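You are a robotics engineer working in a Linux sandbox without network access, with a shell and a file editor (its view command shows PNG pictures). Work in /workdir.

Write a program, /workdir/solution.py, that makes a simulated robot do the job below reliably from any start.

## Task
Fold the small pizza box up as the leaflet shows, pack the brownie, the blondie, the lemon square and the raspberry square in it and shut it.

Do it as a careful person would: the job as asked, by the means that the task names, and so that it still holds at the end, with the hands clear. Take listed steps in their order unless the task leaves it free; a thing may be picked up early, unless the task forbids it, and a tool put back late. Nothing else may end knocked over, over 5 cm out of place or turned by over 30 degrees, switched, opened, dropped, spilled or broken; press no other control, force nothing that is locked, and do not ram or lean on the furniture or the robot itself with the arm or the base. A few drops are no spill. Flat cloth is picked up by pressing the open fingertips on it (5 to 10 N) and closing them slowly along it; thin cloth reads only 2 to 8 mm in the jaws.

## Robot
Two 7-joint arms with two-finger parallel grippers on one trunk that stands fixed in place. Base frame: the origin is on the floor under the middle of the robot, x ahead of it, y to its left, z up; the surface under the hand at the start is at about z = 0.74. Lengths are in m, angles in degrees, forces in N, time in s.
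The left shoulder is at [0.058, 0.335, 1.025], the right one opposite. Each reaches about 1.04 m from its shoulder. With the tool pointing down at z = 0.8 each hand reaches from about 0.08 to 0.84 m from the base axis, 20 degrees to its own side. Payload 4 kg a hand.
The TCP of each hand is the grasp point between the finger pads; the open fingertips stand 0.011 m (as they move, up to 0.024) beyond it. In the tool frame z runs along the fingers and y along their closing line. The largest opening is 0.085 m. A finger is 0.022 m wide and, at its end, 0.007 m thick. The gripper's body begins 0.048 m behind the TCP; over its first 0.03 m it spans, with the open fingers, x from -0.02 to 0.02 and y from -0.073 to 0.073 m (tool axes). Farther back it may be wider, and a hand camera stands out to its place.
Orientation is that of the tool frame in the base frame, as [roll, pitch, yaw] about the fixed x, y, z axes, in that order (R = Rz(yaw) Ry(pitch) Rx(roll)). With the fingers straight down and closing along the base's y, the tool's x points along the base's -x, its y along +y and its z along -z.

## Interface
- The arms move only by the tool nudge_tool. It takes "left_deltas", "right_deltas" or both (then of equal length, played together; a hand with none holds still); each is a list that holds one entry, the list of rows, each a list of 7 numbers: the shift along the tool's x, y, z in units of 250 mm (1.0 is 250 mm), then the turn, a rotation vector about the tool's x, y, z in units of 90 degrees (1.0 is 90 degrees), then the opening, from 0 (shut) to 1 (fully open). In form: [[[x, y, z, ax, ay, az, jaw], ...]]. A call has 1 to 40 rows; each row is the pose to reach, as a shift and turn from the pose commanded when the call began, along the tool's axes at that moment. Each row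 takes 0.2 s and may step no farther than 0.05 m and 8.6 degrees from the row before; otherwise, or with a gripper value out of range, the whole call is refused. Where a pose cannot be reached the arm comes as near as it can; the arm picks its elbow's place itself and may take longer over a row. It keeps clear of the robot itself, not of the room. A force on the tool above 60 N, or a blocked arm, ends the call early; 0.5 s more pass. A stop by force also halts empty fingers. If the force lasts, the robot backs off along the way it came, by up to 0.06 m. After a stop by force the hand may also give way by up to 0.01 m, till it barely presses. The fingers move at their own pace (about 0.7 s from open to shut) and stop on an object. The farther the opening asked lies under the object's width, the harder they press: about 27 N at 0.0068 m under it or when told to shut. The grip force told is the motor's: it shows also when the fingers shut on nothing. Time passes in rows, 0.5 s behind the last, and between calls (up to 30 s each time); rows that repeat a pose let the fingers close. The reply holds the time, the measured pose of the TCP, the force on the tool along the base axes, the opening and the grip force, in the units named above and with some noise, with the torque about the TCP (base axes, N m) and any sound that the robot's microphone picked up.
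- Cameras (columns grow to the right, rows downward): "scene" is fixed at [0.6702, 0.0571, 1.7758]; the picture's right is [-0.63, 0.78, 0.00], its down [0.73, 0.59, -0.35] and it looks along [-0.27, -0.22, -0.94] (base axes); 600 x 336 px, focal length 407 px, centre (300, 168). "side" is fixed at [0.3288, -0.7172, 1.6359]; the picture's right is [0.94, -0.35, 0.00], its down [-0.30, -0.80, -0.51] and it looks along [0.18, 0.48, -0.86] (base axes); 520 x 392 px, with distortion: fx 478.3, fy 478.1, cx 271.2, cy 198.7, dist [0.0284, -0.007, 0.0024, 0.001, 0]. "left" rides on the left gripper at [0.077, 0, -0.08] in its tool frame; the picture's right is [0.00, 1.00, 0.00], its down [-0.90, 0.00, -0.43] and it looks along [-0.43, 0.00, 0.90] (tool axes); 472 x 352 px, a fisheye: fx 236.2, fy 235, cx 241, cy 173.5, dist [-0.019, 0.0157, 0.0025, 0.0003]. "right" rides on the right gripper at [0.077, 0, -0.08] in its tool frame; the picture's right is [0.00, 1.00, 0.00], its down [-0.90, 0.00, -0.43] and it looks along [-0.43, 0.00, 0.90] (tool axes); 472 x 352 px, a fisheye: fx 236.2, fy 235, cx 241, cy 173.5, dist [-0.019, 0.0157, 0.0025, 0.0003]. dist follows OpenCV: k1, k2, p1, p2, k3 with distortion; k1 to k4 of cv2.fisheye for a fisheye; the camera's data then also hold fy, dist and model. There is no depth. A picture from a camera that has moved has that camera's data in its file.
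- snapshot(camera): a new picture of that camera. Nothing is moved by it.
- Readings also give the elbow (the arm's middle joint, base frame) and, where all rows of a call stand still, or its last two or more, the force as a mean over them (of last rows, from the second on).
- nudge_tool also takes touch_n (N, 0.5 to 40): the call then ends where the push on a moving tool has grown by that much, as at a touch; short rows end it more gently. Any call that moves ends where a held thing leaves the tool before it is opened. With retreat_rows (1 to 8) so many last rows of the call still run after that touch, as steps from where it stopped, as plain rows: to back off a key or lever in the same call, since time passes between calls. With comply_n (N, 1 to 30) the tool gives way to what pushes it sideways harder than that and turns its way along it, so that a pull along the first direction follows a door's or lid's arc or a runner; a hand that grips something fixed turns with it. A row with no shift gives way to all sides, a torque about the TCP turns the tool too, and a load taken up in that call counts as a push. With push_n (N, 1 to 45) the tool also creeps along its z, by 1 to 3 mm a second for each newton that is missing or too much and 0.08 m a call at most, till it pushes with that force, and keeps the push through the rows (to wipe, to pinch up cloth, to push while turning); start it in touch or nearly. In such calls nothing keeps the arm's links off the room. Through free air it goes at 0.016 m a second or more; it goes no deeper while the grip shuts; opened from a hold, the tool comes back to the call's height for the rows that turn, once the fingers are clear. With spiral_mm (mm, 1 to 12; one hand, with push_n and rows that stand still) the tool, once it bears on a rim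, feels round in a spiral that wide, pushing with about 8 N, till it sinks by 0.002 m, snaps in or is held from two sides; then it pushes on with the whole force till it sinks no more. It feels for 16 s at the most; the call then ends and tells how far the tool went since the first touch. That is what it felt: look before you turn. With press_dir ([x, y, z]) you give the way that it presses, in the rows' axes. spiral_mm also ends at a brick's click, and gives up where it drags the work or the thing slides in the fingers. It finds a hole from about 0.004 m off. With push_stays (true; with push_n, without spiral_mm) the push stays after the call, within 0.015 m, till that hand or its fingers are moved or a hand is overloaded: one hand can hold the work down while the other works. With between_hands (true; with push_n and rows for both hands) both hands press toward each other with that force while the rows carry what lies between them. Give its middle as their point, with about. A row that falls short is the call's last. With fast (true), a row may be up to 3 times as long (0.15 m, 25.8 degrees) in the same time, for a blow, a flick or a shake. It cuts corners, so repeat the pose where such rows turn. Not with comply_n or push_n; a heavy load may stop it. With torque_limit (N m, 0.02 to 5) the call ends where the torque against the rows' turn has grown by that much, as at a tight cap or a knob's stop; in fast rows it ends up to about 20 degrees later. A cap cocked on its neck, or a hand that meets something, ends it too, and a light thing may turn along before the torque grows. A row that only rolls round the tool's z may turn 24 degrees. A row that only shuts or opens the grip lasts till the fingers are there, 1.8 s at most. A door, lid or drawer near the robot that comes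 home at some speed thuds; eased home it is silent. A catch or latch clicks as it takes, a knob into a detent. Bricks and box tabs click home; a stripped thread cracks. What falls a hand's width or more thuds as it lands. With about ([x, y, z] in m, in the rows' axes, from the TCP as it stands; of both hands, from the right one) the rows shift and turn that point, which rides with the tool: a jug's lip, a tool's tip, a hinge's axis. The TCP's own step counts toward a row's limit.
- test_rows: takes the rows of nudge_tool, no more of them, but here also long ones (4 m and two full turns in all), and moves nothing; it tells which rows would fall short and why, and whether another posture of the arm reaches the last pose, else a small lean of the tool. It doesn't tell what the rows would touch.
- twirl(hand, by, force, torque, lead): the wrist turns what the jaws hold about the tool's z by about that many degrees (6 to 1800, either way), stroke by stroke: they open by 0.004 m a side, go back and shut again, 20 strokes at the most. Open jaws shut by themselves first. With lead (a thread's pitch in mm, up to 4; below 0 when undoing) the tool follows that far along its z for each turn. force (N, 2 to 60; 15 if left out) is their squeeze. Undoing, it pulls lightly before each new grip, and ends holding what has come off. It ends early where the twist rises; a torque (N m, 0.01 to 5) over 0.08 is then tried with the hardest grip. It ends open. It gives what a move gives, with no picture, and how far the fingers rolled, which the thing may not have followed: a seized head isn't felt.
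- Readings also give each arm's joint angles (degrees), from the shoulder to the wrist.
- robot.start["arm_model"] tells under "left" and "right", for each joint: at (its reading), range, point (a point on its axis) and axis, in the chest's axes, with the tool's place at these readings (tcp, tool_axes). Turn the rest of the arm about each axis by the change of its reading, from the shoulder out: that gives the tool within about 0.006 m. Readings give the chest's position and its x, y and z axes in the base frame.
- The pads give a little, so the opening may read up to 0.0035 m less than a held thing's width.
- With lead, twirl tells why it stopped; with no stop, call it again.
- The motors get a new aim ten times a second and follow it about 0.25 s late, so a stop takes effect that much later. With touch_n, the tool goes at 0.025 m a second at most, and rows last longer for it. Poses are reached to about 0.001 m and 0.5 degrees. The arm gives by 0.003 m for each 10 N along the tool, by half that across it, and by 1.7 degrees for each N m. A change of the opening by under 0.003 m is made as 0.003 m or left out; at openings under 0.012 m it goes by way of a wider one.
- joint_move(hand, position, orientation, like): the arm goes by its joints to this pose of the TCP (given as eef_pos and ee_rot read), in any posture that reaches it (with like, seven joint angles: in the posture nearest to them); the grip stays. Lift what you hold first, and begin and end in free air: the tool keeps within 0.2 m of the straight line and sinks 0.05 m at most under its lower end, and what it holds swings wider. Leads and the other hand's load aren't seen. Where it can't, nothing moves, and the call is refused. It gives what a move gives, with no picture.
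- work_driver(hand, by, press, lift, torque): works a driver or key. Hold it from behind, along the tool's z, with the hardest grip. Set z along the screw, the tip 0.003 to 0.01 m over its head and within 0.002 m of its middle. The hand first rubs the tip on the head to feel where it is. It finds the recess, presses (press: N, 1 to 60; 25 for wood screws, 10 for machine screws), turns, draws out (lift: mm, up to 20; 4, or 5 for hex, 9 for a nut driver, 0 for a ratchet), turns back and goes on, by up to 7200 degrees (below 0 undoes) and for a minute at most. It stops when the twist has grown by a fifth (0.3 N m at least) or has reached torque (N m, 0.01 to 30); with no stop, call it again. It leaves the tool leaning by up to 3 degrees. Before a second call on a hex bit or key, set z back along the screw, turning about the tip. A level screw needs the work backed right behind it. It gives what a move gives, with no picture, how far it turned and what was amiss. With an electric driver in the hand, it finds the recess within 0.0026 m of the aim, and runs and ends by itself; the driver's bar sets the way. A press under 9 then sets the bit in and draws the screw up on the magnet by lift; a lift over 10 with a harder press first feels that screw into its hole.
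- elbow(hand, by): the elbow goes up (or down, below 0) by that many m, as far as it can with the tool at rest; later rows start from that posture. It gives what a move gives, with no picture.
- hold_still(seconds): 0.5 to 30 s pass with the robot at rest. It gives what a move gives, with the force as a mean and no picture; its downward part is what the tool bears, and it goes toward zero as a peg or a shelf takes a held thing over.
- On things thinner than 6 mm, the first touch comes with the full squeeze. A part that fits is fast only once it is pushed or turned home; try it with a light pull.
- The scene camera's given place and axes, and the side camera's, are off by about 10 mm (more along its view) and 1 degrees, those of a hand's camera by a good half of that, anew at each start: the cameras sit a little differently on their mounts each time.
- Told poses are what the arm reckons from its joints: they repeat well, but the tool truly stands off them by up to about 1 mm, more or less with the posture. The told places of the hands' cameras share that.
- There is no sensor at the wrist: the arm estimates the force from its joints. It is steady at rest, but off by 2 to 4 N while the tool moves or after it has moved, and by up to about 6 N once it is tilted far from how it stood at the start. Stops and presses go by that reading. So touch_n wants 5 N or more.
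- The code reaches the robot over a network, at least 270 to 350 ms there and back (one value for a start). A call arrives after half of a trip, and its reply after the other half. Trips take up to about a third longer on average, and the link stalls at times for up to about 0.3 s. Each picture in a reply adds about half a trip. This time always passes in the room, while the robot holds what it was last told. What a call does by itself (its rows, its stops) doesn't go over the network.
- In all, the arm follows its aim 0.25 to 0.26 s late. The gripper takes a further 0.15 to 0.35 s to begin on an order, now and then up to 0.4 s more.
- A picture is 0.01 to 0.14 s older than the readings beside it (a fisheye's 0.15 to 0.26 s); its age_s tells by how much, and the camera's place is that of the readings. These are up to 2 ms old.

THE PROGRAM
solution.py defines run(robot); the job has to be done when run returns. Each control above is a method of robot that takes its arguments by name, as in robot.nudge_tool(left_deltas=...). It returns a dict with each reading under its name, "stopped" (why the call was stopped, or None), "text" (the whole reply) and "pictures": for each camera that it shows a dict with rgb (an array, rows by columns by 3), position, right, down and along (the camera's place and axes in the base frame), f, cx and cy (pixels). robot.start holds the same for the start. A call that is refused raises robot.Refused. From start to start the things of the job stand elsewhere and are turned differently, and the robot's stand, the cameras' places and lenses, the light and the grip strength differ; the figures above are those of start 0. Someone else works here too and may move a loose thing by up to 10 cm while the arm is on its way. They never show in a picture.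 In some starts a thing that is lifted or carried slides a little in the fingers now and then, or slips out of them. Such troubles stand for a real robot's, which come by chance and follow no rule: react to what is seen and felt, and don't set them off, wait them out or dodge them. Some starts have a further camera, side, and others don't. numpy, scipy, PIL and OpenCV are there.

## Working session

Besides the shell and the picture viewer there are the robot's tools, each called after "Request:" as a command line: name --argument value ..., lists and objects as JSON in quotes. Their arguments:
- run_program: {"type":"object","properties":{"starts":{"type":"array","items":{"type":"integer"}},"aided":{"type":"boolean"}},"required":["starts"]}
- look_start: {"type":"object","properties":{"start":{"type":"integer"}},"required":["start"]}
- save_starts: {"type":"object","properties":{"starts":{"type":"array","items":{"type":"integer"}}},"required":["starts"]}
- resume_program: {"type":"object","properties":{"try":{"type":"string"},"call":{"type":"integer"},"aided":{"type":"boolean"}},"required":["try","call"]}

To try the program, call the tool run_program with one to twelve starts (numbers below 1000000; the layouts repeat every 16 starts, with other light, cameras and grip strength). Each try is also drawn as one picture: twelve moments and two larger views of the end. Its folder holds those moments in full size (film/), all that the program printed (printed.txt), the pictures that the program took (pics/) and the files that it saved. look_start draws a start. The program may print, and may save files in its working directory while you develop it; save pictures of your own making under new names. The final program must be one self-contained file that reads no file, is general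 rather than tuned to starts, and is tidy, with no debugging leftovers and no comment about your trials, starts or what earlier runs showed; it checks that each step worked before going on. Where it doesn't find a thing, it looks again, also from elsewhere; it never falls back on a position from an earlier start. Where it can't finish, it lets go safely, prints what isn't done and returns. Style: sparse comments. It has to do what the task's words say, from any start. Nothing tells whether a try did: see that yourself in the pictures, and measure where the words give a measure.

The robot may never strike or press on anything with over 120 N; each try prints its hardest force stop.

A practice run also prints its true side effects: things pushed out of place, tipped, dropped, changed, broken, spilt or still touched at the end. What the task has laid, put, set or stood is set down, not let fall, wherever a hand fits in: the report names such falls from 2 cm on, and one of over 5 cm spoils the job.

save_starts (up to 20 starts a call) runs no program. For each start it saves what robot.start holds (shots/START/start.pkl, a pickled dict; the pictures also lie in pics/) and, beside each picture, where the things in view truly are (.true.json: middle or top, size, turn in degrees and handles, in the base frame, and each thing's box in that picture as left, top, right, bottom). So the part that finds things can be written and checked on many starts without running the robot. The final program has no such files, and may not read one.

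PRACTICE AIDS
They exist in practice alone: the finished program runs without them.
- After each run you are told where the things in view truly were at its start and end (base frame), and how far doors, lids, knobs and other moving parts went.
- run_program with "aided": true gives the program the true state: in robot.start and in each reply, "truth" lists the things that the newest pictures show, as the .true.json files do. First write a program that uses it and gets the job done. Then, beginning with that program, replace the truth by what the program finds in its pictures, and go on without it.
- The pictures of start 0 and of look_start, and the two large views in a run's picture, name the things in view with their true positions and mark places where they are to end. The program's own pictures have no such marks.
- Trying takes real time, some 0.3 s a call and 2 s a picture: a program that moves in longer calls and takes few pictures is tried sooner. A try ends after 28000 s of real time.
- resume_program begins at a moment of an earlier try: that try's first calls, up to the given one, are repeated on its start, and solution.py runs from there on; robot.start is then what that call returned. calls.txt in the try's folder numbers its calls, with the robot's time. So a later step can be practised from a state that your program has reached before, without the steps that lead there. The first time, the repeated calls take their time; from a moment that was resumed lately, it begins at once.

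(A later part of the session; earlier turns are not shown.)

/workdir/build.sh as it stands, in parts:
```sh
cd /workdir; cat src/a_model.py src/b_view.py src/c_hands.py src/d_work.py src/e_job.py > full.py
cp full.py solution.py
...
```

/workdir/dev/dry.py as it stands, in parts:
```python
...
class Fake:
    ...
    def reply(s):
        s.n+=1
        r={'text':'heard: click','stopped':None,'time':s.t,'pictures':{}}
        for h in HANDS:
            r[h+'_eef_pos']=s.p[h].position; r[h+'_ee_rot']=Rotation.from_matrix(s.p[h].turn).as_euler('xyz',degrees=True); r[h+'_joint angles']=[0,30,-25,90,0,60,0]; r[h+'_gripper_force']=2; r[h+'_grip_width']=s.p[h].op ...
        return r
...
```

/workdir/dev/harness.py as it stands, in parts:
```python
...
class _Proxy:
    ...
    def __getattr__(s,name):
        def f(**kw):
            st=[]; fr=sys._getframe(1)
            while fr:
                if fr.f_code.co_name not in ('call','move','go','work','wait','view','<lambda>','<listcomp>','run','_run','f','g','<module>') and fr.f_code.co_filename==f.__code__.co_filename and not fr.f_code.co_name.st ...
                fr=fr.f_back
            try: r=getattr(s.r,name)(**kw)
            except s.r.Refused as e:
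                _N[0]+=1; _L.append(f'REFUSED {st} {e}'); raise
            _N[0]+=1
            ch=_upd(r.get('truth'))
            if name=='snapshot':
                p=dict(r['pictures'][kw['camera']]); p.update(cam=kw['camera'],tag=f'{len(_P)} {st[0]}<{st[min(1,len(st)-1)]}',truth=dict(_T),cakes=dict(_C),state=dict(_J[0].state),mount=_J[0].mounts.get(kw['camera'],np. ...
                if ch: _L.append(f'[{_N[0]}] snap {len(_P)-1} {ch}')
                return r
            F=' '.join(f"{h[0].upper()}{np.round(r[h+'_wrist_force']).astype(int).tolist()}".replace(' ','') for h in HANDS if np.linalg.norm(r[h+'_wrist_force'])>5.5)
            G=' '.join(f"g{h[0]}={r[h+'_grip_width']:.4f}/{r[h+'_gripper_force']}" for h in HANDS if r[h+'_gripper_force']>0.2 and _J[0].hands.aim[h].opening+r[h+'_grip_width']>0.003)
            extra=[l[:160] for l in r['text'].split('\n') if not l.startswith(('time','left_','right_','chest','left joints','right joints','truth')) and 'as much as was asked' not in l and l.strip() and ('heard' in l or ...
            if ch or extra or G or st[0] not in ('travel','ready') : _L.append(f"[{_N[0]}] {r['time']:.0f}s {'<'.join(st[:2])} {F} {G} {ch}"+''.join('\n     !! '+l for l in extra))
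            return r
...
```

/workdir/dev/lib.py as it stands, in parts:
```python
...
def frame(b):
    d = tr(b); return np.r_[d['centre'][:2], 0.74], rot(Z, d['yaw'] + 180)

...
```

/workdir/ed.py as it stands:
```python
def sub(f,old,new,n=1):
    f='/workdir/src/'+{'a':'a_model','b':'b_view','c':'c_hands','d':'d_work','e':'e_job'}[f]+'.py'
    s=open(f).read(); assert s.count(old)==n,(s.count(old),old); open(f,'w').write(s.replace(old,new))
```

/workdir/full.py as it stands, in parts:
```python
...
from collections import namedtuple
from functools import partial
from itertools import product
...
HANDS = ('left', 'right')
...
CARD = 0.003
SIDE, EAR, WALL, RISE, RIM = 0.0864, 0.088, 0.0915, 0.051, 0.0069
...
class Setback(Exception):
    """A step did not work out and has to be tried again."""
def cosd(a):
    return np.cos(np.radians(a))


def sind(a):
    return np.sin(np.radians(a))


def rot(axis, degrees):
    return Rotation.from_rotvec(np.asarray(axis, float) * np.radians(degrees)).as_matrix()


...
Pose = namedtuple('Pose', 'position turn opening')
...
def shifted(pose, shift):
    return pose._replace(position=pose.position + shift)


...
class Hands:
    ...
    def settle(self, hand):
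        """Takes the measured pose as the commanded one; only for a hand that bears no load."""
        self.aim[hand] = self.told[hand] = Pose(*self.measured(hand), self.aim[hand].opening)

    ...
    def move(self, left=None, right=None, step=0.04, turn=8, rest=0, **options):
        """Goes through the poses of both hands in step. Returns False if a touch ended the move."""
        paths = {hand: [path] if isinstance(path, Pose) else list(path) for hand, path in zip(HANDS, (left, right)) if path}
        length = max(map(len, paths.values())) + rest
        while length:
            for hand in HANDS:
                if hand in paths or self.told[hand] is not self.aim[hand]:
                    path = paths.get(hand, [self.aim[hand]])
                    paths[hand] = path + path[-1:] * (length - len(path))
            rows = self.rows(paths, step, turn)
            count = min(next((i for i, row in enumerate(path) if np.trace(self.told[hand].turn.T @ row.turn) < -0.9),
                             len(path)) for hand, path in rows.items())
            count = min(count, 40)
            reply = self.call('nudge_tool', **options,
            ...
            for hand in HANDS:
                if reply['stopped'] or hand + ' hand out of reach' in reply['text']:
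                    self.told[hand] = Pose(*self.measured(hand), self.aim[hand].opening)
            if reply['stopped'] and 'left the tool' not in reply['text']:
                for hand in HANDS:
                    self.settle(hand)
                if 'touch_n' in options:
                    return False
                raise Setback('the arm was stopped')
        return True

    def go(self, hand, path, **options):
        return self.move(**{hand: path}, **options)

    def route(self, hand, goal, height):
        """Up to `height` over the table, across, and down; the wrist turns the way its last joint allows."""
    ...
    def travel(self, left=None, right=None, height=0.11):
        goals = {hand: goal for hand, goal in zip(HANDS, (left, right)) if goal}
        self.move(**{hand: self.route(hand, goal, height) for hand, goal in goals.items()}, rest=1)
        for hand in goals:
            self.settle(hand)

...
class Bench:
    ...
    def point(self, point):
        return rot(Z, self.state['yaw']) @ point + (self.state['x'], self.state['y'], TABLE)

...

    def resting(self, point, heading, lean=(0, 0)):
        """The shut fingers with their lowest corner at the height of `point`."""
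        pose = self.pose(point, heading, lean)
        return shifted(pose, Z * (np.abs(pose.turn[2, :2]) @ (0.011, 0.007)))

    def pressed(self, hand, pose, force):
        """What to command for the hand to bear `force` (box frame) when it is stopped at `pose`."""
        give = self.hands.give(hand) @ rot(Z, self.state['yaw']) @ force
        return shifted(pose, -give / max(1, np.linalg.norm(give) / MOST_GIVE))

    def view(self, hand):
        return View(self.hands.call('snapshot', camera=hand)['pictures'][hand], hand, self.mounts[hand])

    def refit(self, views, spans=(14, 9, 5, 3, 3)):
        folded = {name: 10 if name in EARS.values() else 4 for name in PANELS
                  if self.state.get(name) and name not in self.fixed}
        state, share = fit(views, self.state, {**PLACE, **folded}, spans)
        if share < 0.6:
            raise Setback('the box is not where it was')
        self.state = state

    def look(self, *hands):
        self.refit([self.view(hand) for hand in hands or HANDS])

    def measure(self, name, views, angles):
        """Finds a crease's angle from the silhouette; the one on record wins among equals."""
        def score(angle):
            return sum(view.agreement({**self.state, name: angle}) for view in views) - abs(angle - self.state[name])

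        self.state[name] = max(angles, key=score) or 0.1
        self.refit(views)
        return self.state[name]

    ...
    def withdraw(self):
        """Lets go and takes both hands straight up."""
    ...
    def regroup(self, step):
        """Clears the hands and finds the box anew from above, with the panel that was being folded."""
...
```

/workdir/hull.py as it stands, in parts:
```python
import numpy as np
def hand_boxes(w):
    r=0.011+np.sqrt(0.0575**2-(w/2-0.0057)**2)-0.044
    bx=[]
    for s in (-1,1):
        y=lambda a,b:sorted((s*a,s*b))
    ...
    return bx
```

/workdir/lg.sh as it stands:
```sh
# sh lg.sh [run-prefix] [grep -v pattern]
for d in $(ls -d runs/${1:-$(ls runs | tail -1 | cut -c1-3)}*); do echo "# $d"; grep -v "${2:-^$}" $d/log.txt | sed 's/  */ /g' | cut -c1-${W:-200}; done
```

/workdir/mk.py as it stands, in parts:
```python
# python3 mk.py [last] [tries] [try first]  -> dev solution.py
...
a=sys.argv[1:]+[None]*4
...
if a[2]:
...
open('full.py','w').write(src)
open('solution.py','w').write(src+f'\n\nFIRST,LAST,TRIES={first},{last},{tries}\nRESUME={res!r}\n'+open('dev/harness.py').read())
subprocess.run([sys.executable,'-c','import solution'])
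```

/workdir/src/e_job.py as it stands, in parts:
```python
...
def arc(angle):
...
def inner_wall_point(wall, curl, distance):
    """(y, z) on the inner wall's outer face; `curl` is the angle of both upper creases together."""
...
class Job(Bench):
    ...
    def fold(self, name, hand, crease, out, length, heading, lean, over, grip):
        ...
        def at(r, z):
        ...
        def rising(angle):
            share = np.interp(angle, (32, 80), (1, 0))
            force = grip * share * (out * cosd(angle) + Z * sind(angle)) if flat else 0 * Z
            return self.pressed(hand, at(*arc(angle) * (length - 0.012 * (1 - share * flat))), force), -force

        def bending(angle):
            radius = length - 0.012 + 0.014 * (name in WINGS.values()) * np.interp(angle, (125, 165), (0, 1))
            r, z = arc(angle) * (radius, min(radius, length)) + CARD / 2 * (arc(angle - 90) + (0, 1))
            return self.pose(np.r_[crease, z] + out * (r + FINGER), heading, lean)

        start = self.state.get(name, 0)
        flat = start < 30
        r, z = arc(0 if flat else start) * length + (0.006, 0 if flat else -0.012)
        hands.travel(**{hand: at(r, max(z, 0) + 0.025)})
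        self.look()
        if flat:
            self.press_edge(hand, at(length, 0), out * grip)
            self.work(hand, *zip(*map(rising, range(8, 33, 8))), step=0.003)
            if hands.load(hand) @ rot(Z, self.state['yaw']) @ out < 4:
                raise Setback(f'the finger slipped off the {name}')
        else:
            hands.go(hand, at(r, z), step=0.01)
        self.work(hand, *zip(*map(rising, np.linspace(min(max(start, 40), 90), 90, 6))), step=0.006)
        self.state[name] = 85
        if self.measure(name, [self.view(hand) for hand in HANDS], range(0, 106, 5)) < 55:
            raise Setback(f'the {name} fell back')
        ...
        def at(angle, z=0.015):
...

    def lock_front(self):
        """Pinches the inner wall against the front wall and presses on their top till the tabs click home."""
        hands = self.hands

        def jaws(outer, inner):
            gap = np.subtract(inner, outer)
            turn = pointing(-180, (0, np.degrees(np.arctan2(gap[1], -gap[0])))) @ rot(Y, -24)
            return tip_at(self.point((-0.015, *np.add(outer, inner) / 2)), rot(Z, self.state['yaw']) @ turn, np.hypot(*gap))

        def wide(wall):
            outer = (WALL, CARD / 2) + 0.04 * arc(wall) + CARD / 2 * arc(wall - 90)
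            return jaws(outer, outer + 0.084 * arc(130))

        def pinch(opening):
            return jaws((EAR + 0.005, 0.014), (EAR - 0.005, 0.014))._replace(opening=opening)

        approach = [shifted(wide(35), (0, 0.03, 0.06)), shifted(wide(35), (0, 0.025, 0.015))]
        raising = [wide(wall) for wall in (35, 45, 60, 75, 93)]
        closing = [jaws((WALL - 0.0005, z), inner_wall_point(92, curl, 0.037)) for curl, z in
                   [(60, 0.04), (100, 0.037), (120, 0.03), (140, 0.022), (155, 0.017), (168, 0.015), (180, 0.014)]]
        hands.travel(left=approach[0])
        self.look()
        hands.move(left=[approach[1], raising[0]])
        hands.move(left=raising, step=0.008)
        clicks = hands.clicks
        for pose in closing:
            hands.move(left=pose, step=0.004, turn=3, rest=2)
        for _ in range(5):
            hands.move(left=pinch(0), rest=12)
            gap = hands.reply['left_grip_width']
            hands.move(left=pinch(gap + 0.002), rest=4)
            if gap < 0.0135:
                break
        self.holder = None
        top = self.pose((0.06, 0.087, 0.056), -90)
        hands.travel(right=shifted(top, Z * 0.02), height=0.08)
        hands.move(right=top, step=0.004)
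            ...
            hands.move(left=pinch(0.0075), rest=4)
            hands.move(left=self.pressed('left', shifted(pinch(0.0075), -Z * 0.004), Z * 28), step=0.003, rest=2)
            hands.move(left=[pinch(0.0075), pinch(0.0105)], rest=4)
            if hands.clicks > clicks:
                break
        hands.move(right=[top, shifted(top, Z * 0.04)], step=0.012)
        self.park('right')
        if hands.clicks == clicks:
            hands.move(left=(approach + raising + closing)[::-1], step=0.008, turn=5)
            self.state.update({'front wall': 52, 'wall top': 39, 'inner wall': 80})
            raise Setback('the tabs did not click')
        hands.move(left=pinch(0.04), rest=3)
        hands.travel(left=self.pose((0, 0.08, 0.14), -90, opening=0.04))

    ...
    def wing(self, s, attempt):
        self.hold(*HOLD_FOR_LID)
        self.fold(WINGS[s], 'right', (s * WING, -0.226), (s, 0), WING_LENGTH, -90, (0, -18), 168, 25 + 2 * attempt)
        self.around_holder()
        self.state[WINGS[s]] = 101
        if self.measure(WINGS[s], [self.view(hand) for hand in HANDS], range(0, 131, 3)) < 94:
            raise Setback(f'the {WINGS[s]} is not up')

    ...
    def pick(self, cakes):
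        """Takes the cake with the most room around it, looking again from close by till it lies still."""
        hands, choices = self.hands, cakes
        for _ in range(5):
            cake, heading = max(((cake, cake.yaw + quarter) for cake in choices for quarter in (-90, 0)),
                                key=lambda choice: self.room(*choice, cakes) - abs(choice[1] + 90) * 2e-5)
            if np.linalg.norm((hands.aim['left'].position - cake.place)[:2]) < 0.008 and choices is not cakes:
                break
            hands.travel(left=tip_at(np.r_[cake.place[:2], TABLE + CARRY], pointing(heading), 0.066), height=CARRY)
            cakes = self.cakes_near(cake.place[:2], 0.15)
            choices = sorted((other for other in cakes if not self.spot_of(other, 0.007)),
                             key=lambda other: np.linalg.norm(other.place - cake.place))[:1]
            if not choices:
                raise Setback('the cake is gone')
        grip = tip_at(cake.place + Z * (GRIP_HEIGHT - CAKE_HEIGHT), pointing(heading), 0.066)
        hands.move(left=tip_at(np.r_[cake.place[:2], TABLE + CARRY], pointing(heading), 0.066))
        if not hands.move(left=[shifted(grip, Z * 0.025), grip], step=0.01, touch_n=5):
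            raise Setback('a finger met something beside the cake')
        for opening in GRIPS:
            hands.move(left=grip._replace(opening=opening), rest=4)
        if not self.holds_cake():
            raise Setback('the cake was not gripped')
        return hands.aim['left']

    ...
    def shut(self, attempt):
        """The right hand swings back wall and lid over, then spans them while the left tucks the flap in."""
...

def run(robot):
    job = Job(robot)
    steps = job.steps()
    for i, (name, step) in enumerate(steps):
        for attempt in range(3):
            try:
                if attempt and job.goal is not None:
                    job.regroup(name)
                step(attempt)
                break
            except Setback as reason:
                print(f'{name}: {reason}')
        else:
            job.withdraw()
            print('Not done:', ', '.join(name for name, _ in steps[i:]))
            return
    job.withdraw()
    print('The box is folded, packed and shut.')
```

```bash
cd /workdir; cat runs/051_start*/log.txt | grep -o "sh0\.[0-7][0-9]" | sort | uniq -c | tr '\n' ' '; echo; for s in 3 4 6 7 9 10 12 18; do awk -v s=$s '/^===/{h=$2" "$3" "$4} /sh0\.[0-6]|sh0\.7[0-5]/{print s,h,$0}' runs/051_start$s/log.txt | sed 's/  */ /g' | cut -c1-90; done; awk '/=== 8 front wall \(attempt 0/,/=== 8 front wall \(attempt 1/' runs/051_start6/log.txt | sed 's/  */ /g; s/\[[0-9]*\] [0-9]*s //; s/<front//; s/lock_front//' | cut -c1-110 | sed -n '10,52p' | tr '\n' ';'; echo; awk '/=== 16 cake 4 \(attempt 0/,/attempt 1/' runs/051_start10/log.txt | cut -c1-150 | head -8
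```

```text
      1 sh0.57       1 sh0.63       1 sh0.69       1 sh0.79 
6 10 near wing fit p74 err -1.7 0.7 -0.2 sh0.57 fbe=81/88
6 10 near wing fit p82 err 2.5 0.8 -0.4 sh0.69 fbe=82/88
10 17 shut the fit p125 err -2.6 0.3 -0.2 sh0.63 flap=73/63 fw=96/101
curl_front R[0,-2,25] iw=120;curl_front R[0,-2,26] iw=71 wt=4 fw=51 ffe=88 nfe=87;square_sides R[-1,0,26] fs=92;square_sides R[2,0,24] x=0.444 yaw=-4 ns=92; fit p43 err 1.4 0.2 0.3 sh0.98 wt=19/4 iw=59/71; R[1,0,25] ; L[-2,11,0] R[1,-1,25] gl=0.0851/4.4 fw=90 nfe=90 ffe=90; R[1,-8,25] gl=0.0528/0.6 y=-0.172; L[-1,8,1] R[1,-8,25] gl=0.0531/22.5 iw=96 wt=-0 fw=74; L[-2,3,13] R[1,-8,25] gl=0.0528/27.7 iw=99 fw=78; L[-4,4,8] R[1,-8,25] gl=0.0512/22.9 iw=112 wt=3 fw=75; L[1,-2,7] R[1,-7,25] gl=0.0499/26.3 iw=117; L[0,-6,8] R[1,-7,25] gl=0.0499/26.6 ; L[1,-10,10] R[1,-4,25] gl=0.0496/24.9 y=-0.170; L[-3,-9,6] R[1,-2,24] gl=0.0512/28.5 y=-0.168 yaw=-5; R[1,-2,25] gl=0.0560/6.0 fw=72 iw=76; L[-2,3,7] R[1,-2,24] gl=0.0573/15.2 fw=75 iw=71; R[1,-2,25] fw=73; L[-2,2,9] R[1,-2,24] gl=0.0528/15.6 iw=64 fw=76; R[1,-2,25] fw=72 iw=72; L[-3,4,9] R[1,-2,25] gl=0.0531/15.8 iw=64 fw=76; R[0,-2,25] iw=73 fw=71; L[-3,4,7] R[1,-2,24] gl=0.0531/15.8 iw=64 fw=76; R[0,-2,25] gl=0.0557/0.3 fw=70; !! left hand out of reach, approached as far as the arm can: row 1 (row 1: the arm can't take that pose from ;travel< gl=0.0557/1.1 y=-0.190 yaw=-7 fw=32 iw=105 wt=7 nfe=88 ffe=88; gl=0.0557/1.0 fw=34 iw=109; R[1,4,22] gl=0.0557/0.7 yaw=-8 tilt=2 iw=118 bw=-2; L[-3,2,8] R[1,3,23] gl=0.0515/27.6 yaw=-7; R[0,2,24] gl=0.0512/27.2 ; L[-4,6,41] R[1,6,21] gl=0.0515/27.8 tilt=4; L[-3,1,6] R[1,4,24] gl=0.0512/27.3 tilt=2; L[-3,1,5] R[1,4,26] gl=0.0509/27.0 ; L[-3,2,6] R[1,4,26] gl=0.0509/27.0 ; R[0,4,27] gl=0.0509/26.6 x=0.442; L[-3,7,40] R[2,6,24] gl=0.0512/27.5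 tilt=5; R[0,5,27] gl=0.0509/27.2 tilt=3; R[0,4,32] gl=0.0509/26.6 yaw=-8; R[0,4,32] gl=0.0509/26.8 ; R[0,4,32] gl=0.0509/27.0 ; L[-4,4,37] R[1,6,30] gl=0.0512/27.5 tilt=5; L[-2,1,5] R[-1,4,31] gl=0.0509/27.1 tilt=3; R[0,4,34] gl=0.0509/26.8 ;
=== 16 cake 4 (attempt 0) call 361 t=903
   fit p114 err 1.0 0.8 -0.5 sh0.84 flap=75/63
[369] 920s pick<pack   
[370] 922s pick<pack   
   SETBACK a finger met something beside the cake
[371] 924s withdraw<regroup   
[373] 931s travel<park  gl=0.0000/26.7 
[378] 941s travel<park  gr=0.0000/19.0 
```

```bash
cd /workdir; python3 - <<'E'
from ed import sub
sub('c','''        while length:
            for hand in HANDS:''','''        for _ in range(15):
            for hand in HANDS:''')
sub('c','''                raise Setback('the arm was stopped')
        return True
''','''                raise Setback('the arm was stopped')
            if not length:
                return True
        for hand in HANDS:
            self.settle(hand)
        raise Setback('the arm does not get on')
''')
sub('d',"- abs(angle - self.state[name])","- abs(angle - on_record)")
sub('d',"""        def score(angle):
            return sum(view.agreement""","""        on_record = self.state.get(name, 0)

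        def score(angle):
            return sum(view.agreement""")
sub('d',"""        self.refit(views)
        return self.state[name]""","""        with suppress(Setback):
            self.refit(views)
        return self.state[name]""")
sub('a',"from functools import partial","from contextlib import suppress\nfrom functools import partial")
sub('d','''    def resting(self, point, heading, lean=(0, 0)):
        """The shut fingers with their lowest corner at the height of `point`."""
        pose = self.pose(point, heading, lean)
        return shifted(pose, Z * (np.abs(pose.turn[2, :2]) @ (0.011, 0.007)))
''','''    def resting(self, point, heading, lean=(0, 0)):
        """The shut fingers with their lowest corner at the height of `point`."""
        pose = self.pose(point, heading, lean)
        return shifted(pose, Z * (np.abs(pose.turn[2, :2]) @ (0.011, 0.007)))

    def tilted(self, pose, point, axis, degrees):
        """`pose` turned about an axis through a point, both in the box frame."""
        turn, pivot = rot(rot(Z, self.state['yaw']) @ axis, degrees), self.point(point)
        return Pose(pivot + turn @ (pose.position - pivot), turn @ pose.turn, pose.opening)
''')
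sub('e','''            force = grip * share * (out * cosd(angle) + Z * sind(angle)) if flat else 0 * Z
            return self.pressed(hand, at(*arc(angle) * (length - 0.012 * (1 - share * flat))), force), -force
''','''            force = grip * share * (out * cosd(angle) + Z * sind(angle)) if flat else 0 * Z
            r, z = arc(angle) * (length - 0.009 * (1 - share * flat))
            ramp = np.interp(angle, (0, 12, 50, 90), (0, 13, 13, 0))
            pose = self.tilted(at(r, z), np.r_[crease, z] + out * r, np.cross(Z, out), ramp)
            return self.pressed(hand, pose, force), -force
''')
sub('e',"range(8, 33, 8))), step=0.003)","range(4, 33, 4))), step=0.004)")
sub('e',"WING_LENGTH, -90, (0, -18), 168, 25 + 2 * attempt)","WING_LENGTH, -90, (0, -21), 168, 24 + 2 * attempt)")
sub('e','''        def wide(wall):
            outer = (WALL, CARD / 2) + 0.04 * arc(wall) + CARD / 2 * arc(wall - 90)
            return jaws(outer, outer + 0.084 * arc(130))
''','''        def wide(wall):
            outer = (WALL, CARD / 2) + 0.04 * arc(wall) + CARD / 2 * arc(wall - 90)
            return outer, outer + 0.084 * arc(130)
''')
s=open('src/e_job.py').read()
a=s.index("        approach = [shifted(wide(35)"); b=s.index("        for _ in range(5):\n            hands.move(left=pinch(0), rest=12)")
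s=s[:a]+'''        def back_out(reason):
            hands.move(left=(approach + raising + closing)[::-1], step=0.008, turn=5)
            self.state.update({'front wall': 52, 'wall top': 25, 'inner wall': 75})
            raise Setback(reason)

        raising = [jaws(*wide(wall)) for wall in (35, 45, 60, 75, 90)]
        approach = [shifted(raising[0], (0, 0.03, 0.06)), shifted(raising[0], (0, 0.025, 0.015))]
        stages = [((WALL - 0.0005, z), inner_wall_point(92, curl, distance)) for curl, z, distance in
                  [(60, 0.04, 0.033), (100, 0.037, 0.033), (120, 0.03, 0.034), (130, 0.026, 0.035), (140, 0.022, 0.036),
                   (155, 0.017, 0.037), (168, 0.015, 0.037), (180, 0.014, 0.037)]]
        closing = [jaws(*points) for points in
                   [*np.linspace(wide(90), stages[0], 7)[1:], np.mean(stages[:2], axis=0), *stages[1:]]]
        hands.travel(left=approach[0])
        self.look()
        hands.move(left=[approach[1], raising[0]])
        hands.move(left=raising, step=0.008)
        clicks = hands.clicks
        for pose in closing:  # the jaws go first: if they lag, the inner finger slides off the wall's end
            hands.move(left=[hands.aim['left']._replace(opening=pose.opening), pose], step=0.004, turn=3)
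            if hands.reply['left_grip_width'] > pose.opening + 0.014:
                back_out('the inner wall jammed between the jaws')
'''+s[b:]
open('src/e_job.py','w').write(s)
sub('e','''            hands.move(left=(approach + raising + closing)[::-1], step=0.008, turn=5)
            self.state.update({'front wall': 52, 'wall top': 39, 'inner wall': 80})
            raise Setback('the tabs did not click')''','''            back_out('the tabs did not click')''')
sub('e','step=0.01, touch_n=5)','step=0.01, touch_n=6)')
s=open('src/e_job.py').read()
s=s[:s.index('def run(robot):')]+'''def succeeds(job, name, step):
    for attempt in range(4):
        try:
            if attempt and job.goal is not None:
                job.regroup(name)
            step(attempt)
            return True
        except Setback as reason:
            print(f'{name}: {reason}')
    return False


def run(robot):
    job = Job(robot)
    steps = job.steps()
    while steps and succeeds(job, *steps[0]):
        steps.pop(0)
    with suppress(Setback):
        job.withdraw()
    print('Not done: ' + ', '.join(name for name, _ in steps) if steps else 'The box is folded, packed and shut.')
'''
open('src/e_job.py','w').write(s)
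s=open('dev/harness.py').read()
s=s.replace("            st=[]; fr=sys._getframe(1)\n","            if _N[0]>900: raise KeyboardInterrupt\n            st=[]; fr=sys._getframe(1)\n").replace("'run','_run',","'run','_run','succeeds',")
open('dev/harness.py','w').write(s)
E
for g in ".37 -.22" ".5 -.125"; do (timeout 200 python3 dev/dry.py $g .42 -.2 10 > /tmp/e_${g// /_}.txt 2>&1 &) ; done; python3 mk.py 1 2; sleep 50; tail -n 20 /tmp/e_*.txt
```

```text
==> /tmp/e_.37_-.22.txt <==

total 751.4000000000185 219
find the box j7 left travel<ready 4 (-180, -9)
find the box j7 right travel<ready 4 (-180, 9)
near side j7 left fold<side 6 (90, -79)
near side j7 left fold<side 6 (90, -79)
front wall close left travel<lock_front 0.019 [ 0.35  -0.084  0.862]
front wall close left lock_front<front 0.02 [ 0.35  -0.086  0.84 ]
near wing close right fold<wing 0.022 [ 0.245 -0.457  0.774]
near wing close right fold<wing 0.026 [ 0.249 -0.457  0.785]

==> /tmp/e_.5_-.125.txt <==

total 747.4000000000175 219
find the box j7 left travel<ready 4 (-180, -9)
find the box j7 right travel<ready 4 (-180, 9)
```

Request:
run_program --starts '[14]' --aided true

```text
start 14: the program ran to its end; ended at 151 s after 93 calls; force stops 0; side effects: none; picture: runs/052_start14/film.png
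truly, at the start (base frame, m): small pizza box middle [0.483, -0.115, 0.741], turned 135.0 degrees; brownie middle [0.442, 0.277, 0.762], turned -127.0 degrees; small pizza box inside top [0.481, -0.117, 0.743], turned 135.0 degrees; blondie middle [0.387, 0.211, 0.762], turned -134.0 degrees; lemon square middle [0.519, 0.213, 0.762], turned -132.0 degrees; raspberry square middle [0.464, 0.147, 0.762], turned -125.0 degrees; small pizza box left side middle [0.562, -0.195, 0.741], turned to -0.0 degrees (shut 90.0, open 0.0); small pizza box left back ear middle [0.479, -0.277, 0.741], turned to 0.0 degrees (shut 90.0, open 0.0); small pizza box back wall middle [0.4, -0.198, 0.741], turned to -0.0 degrees (shut 90.0, open 0.0); small pizza box left front ear middle [0.645, -0.111, 0.741], turned to -0.0 degrees (shut 90.0, open 0.0); small pizza box front wall middle [0.566, -0.032, 0.741], turned to -0.0 degrees (shut 90.0, open 0.0); small pizza box right side middle [0.403, -0.036, 0.741], turned to 0.0 degrees (shut 90.0, open 0.0); small pizza box wall top middle [0.586, -0.012, 0.741], turned to -0.0 degrees (shut 90.0, open 0.0); cooling board middle [0.453, 0.212, 0.745], turned -130.0 degrees; small pizza box right back ear middle [0.321, -0.119, 0.741], turned to 0.0 degrees (shut 90.0, open 0.0); small pizza box inner wall middle [0.606, 0.008, 0.741], turned to 0.0 degrees (shut 90.0, open 0.0)
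truly, at the end (base frame, m): small pizza box middle [0.439, -0.167, 0.741], turned 167.0 degrees; brownie middle [0.442, 0.277, 0.762], turned -127.0 degrees; small pizza box inside top [0.439, -0.169, 0.743], turned 167.0 degrees; blondie middle [0.387, 0.211, 0.762], turned -134.0 degrees; lemon square middle [0.519, 0.213, 0.762], turned -132.0 degrees; raspberry square middle [0.464, 0.147, 0.762], turned -125.0 degrees; small pizza box left lid wing middle [0.487, -0.417, 0.742], turned to 0.0 degrees (shut 90.0, open 0.0); small pizza box front wall middle [0.465, -0.053, 0.742], turned to 0.0 degrees (shut 90.0, open 0.0); small pizza box right front ear middle [0.356, -0.028, 0.742], turned to 0.0 degrees (shut 90.0, open 0.0); small pizza box wall top middle [0.471, -0.025, 0.742], turned to -0.0 degrees (shut 90.0, open 0.0); small pizza box lid middle [0.389, -0.391, 0.741], turned to -0.0 degrees (shut 90.0, open 0.0); small pizza box inner wall middle [0.477, 0.003, 0.742], turned to -0.0 degrees (shut 90.0, open 0.0); small pizza box right side middle [0.33, -0.143, 0.742], turned to 0.0 degrees (shut 90.0, open 0.0); small pizza box lid flap middle [0.365, -0.496, 0.742], turned to 0.0 degrees (shut 90.0, open 0.0); small pizza box left back ear middle [0.523, -0.306, 0.742], turned to 0.0 degrees (shut 90.0, open 0.0); small pizza box back wall middle [0.413, -0.282, 0.741], turned to -0.0 degrees (shut 90.0, open 0.0)
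truly, parts that move: small pizza box left side turns from 90 (shut) to 0 (open) degrees: -0 at the start, -0 to -0 on the way, 0 at the end; small pizza box left back ear turns from 90 (shut) to 0 (open) degrees: 0 at the start, 0 to 0 on the way, 0 at the end; small pizza box back wall turns from 90 (shut) to 0 (open) degrees: -0 at the start, -0 to -0 on the way, -0 at the end; small pizza box left front ear turns from 90 (shut) to 0 (open) degrees: -0 at the start, -0 to -0 on the way, 0 at the end; small pizza box front wall turns from 90 (shut) to 0 (open) degrees: -0 at the start, -0 to -0 on the way, 0 at the end; small pizza box right side turns from 90 (shut) to 0 (open) degrees: 0 at the start, 0 to 0 on the way, 0 at the end; small pizza box wall top turns from 90 (shut) to 0 (open) degrees: -0 at the start, -0 to -0 on the way, -0 at the end; small pizza box right back ear turns from 90 (shut) to 0 (open) degrees: 0 at the start, 0 to 0 on the way, 0 at the end
slide it into place: the arm does not get on
slide it into place: the arm does not get on
slide it into place: the arm does not get on
slide it into place: the arm does not get on
Not done: slide it into place
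```

```bash
cd /workdir; sh lg.sh 052 | cut -c1-260 | head -30
```

```text
# runs/052_start14
=== 0 find the box (attempt 0) call 0 t=0
[1] 3s travel<ready x=0.483 y=-0.115 yaw=-45
=== 1 slide it into place (attempt 0) call 18 t=52
[19] 57s travel<park gl=0.0000/21.4 gr=0.0000/16.1 
 fit p9 err 1.3 1.5 -0.2 sh1.00 
[23] 71s slide x=0.439 y=-0.167 yaw=-13
 fit p11 err 1.2 1.7 0.2 sh1.00 
[26] 74s travel<park 
 !! left hand out of reach, approached as far as the arm can: row 2 (row 2: joint 7 at its end (1 is at the shoulder); short by 0.005 m and 4.0 degrees)
[27] 75s travel<park 
 !! left hand out of reach, approached as far as the arm can: row 1 (row 1: joint 7 at its end (1 is at the shoulder); short by 0.01 m and 8.0 degrees)
[28] 76s travel<park 
 !! left hand out of reach, approached as far as the arm can: row 1 (row 1: joint 7 at its end (1 is at the shoulder); short by 0.01 m and 8.0 degrees)
[29] 77s travel<park 
 !! left hand out of reach, approached as far as the arm can: row 1 (row 1: joint 7 at its end (1 is at the shoulder); short by 0.01 m and 8.0 degrees)
[30] 78s travel<park 
 !! left hand out of reach, approached as far as the arm can: row 1 (row 1: joint 7 at its end (1 is at the shoulder); short by 0.01 m and 8.0 degrees)
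[31] 79s travel<park 
 !! left hand out of reach, approached as far as the arm can: row 1 (row 1: joint 7 at its end (1 is at the shoulder); short by 0.01 m and 8.0 degrees)
[32] 80s travel<park 
 !! left hand out of reach, approached as far as the arm can: row 1 (row 1: joint 7 at its end (1 is at the shoulder); short by 0.01 m and 8.0 degrees)
[33] 81s travel<park 
 !! left hand out of reach, approached as far as the arm can: row 1 (row 1: joint 7 at its end (1 is at the shoulder); short by 0.01 m and 8.0 degrees)
[34] 82s travel<park 
 !! left hand out of reach, approached as far as the arm can: row 1 (row 1: joint 7 at its end (1 is at the shoulder); short by 0.01 m and 8.0 degrees)
[35] 83s travel<park 
 !! left hand out of reach, approached as far as the arm can: row 1 (row 1: joint 7 at its end (1 is at the shoulder); short by 0.01 m and 8.0 degrees)
[36] 84s travel<park 
 !! left hand out of reach, approached as far as the arm can: row 1 (row 1: joint 7 at its end (1 is at the shoulder); short by 0.01 m and 8.0 degrees)
```

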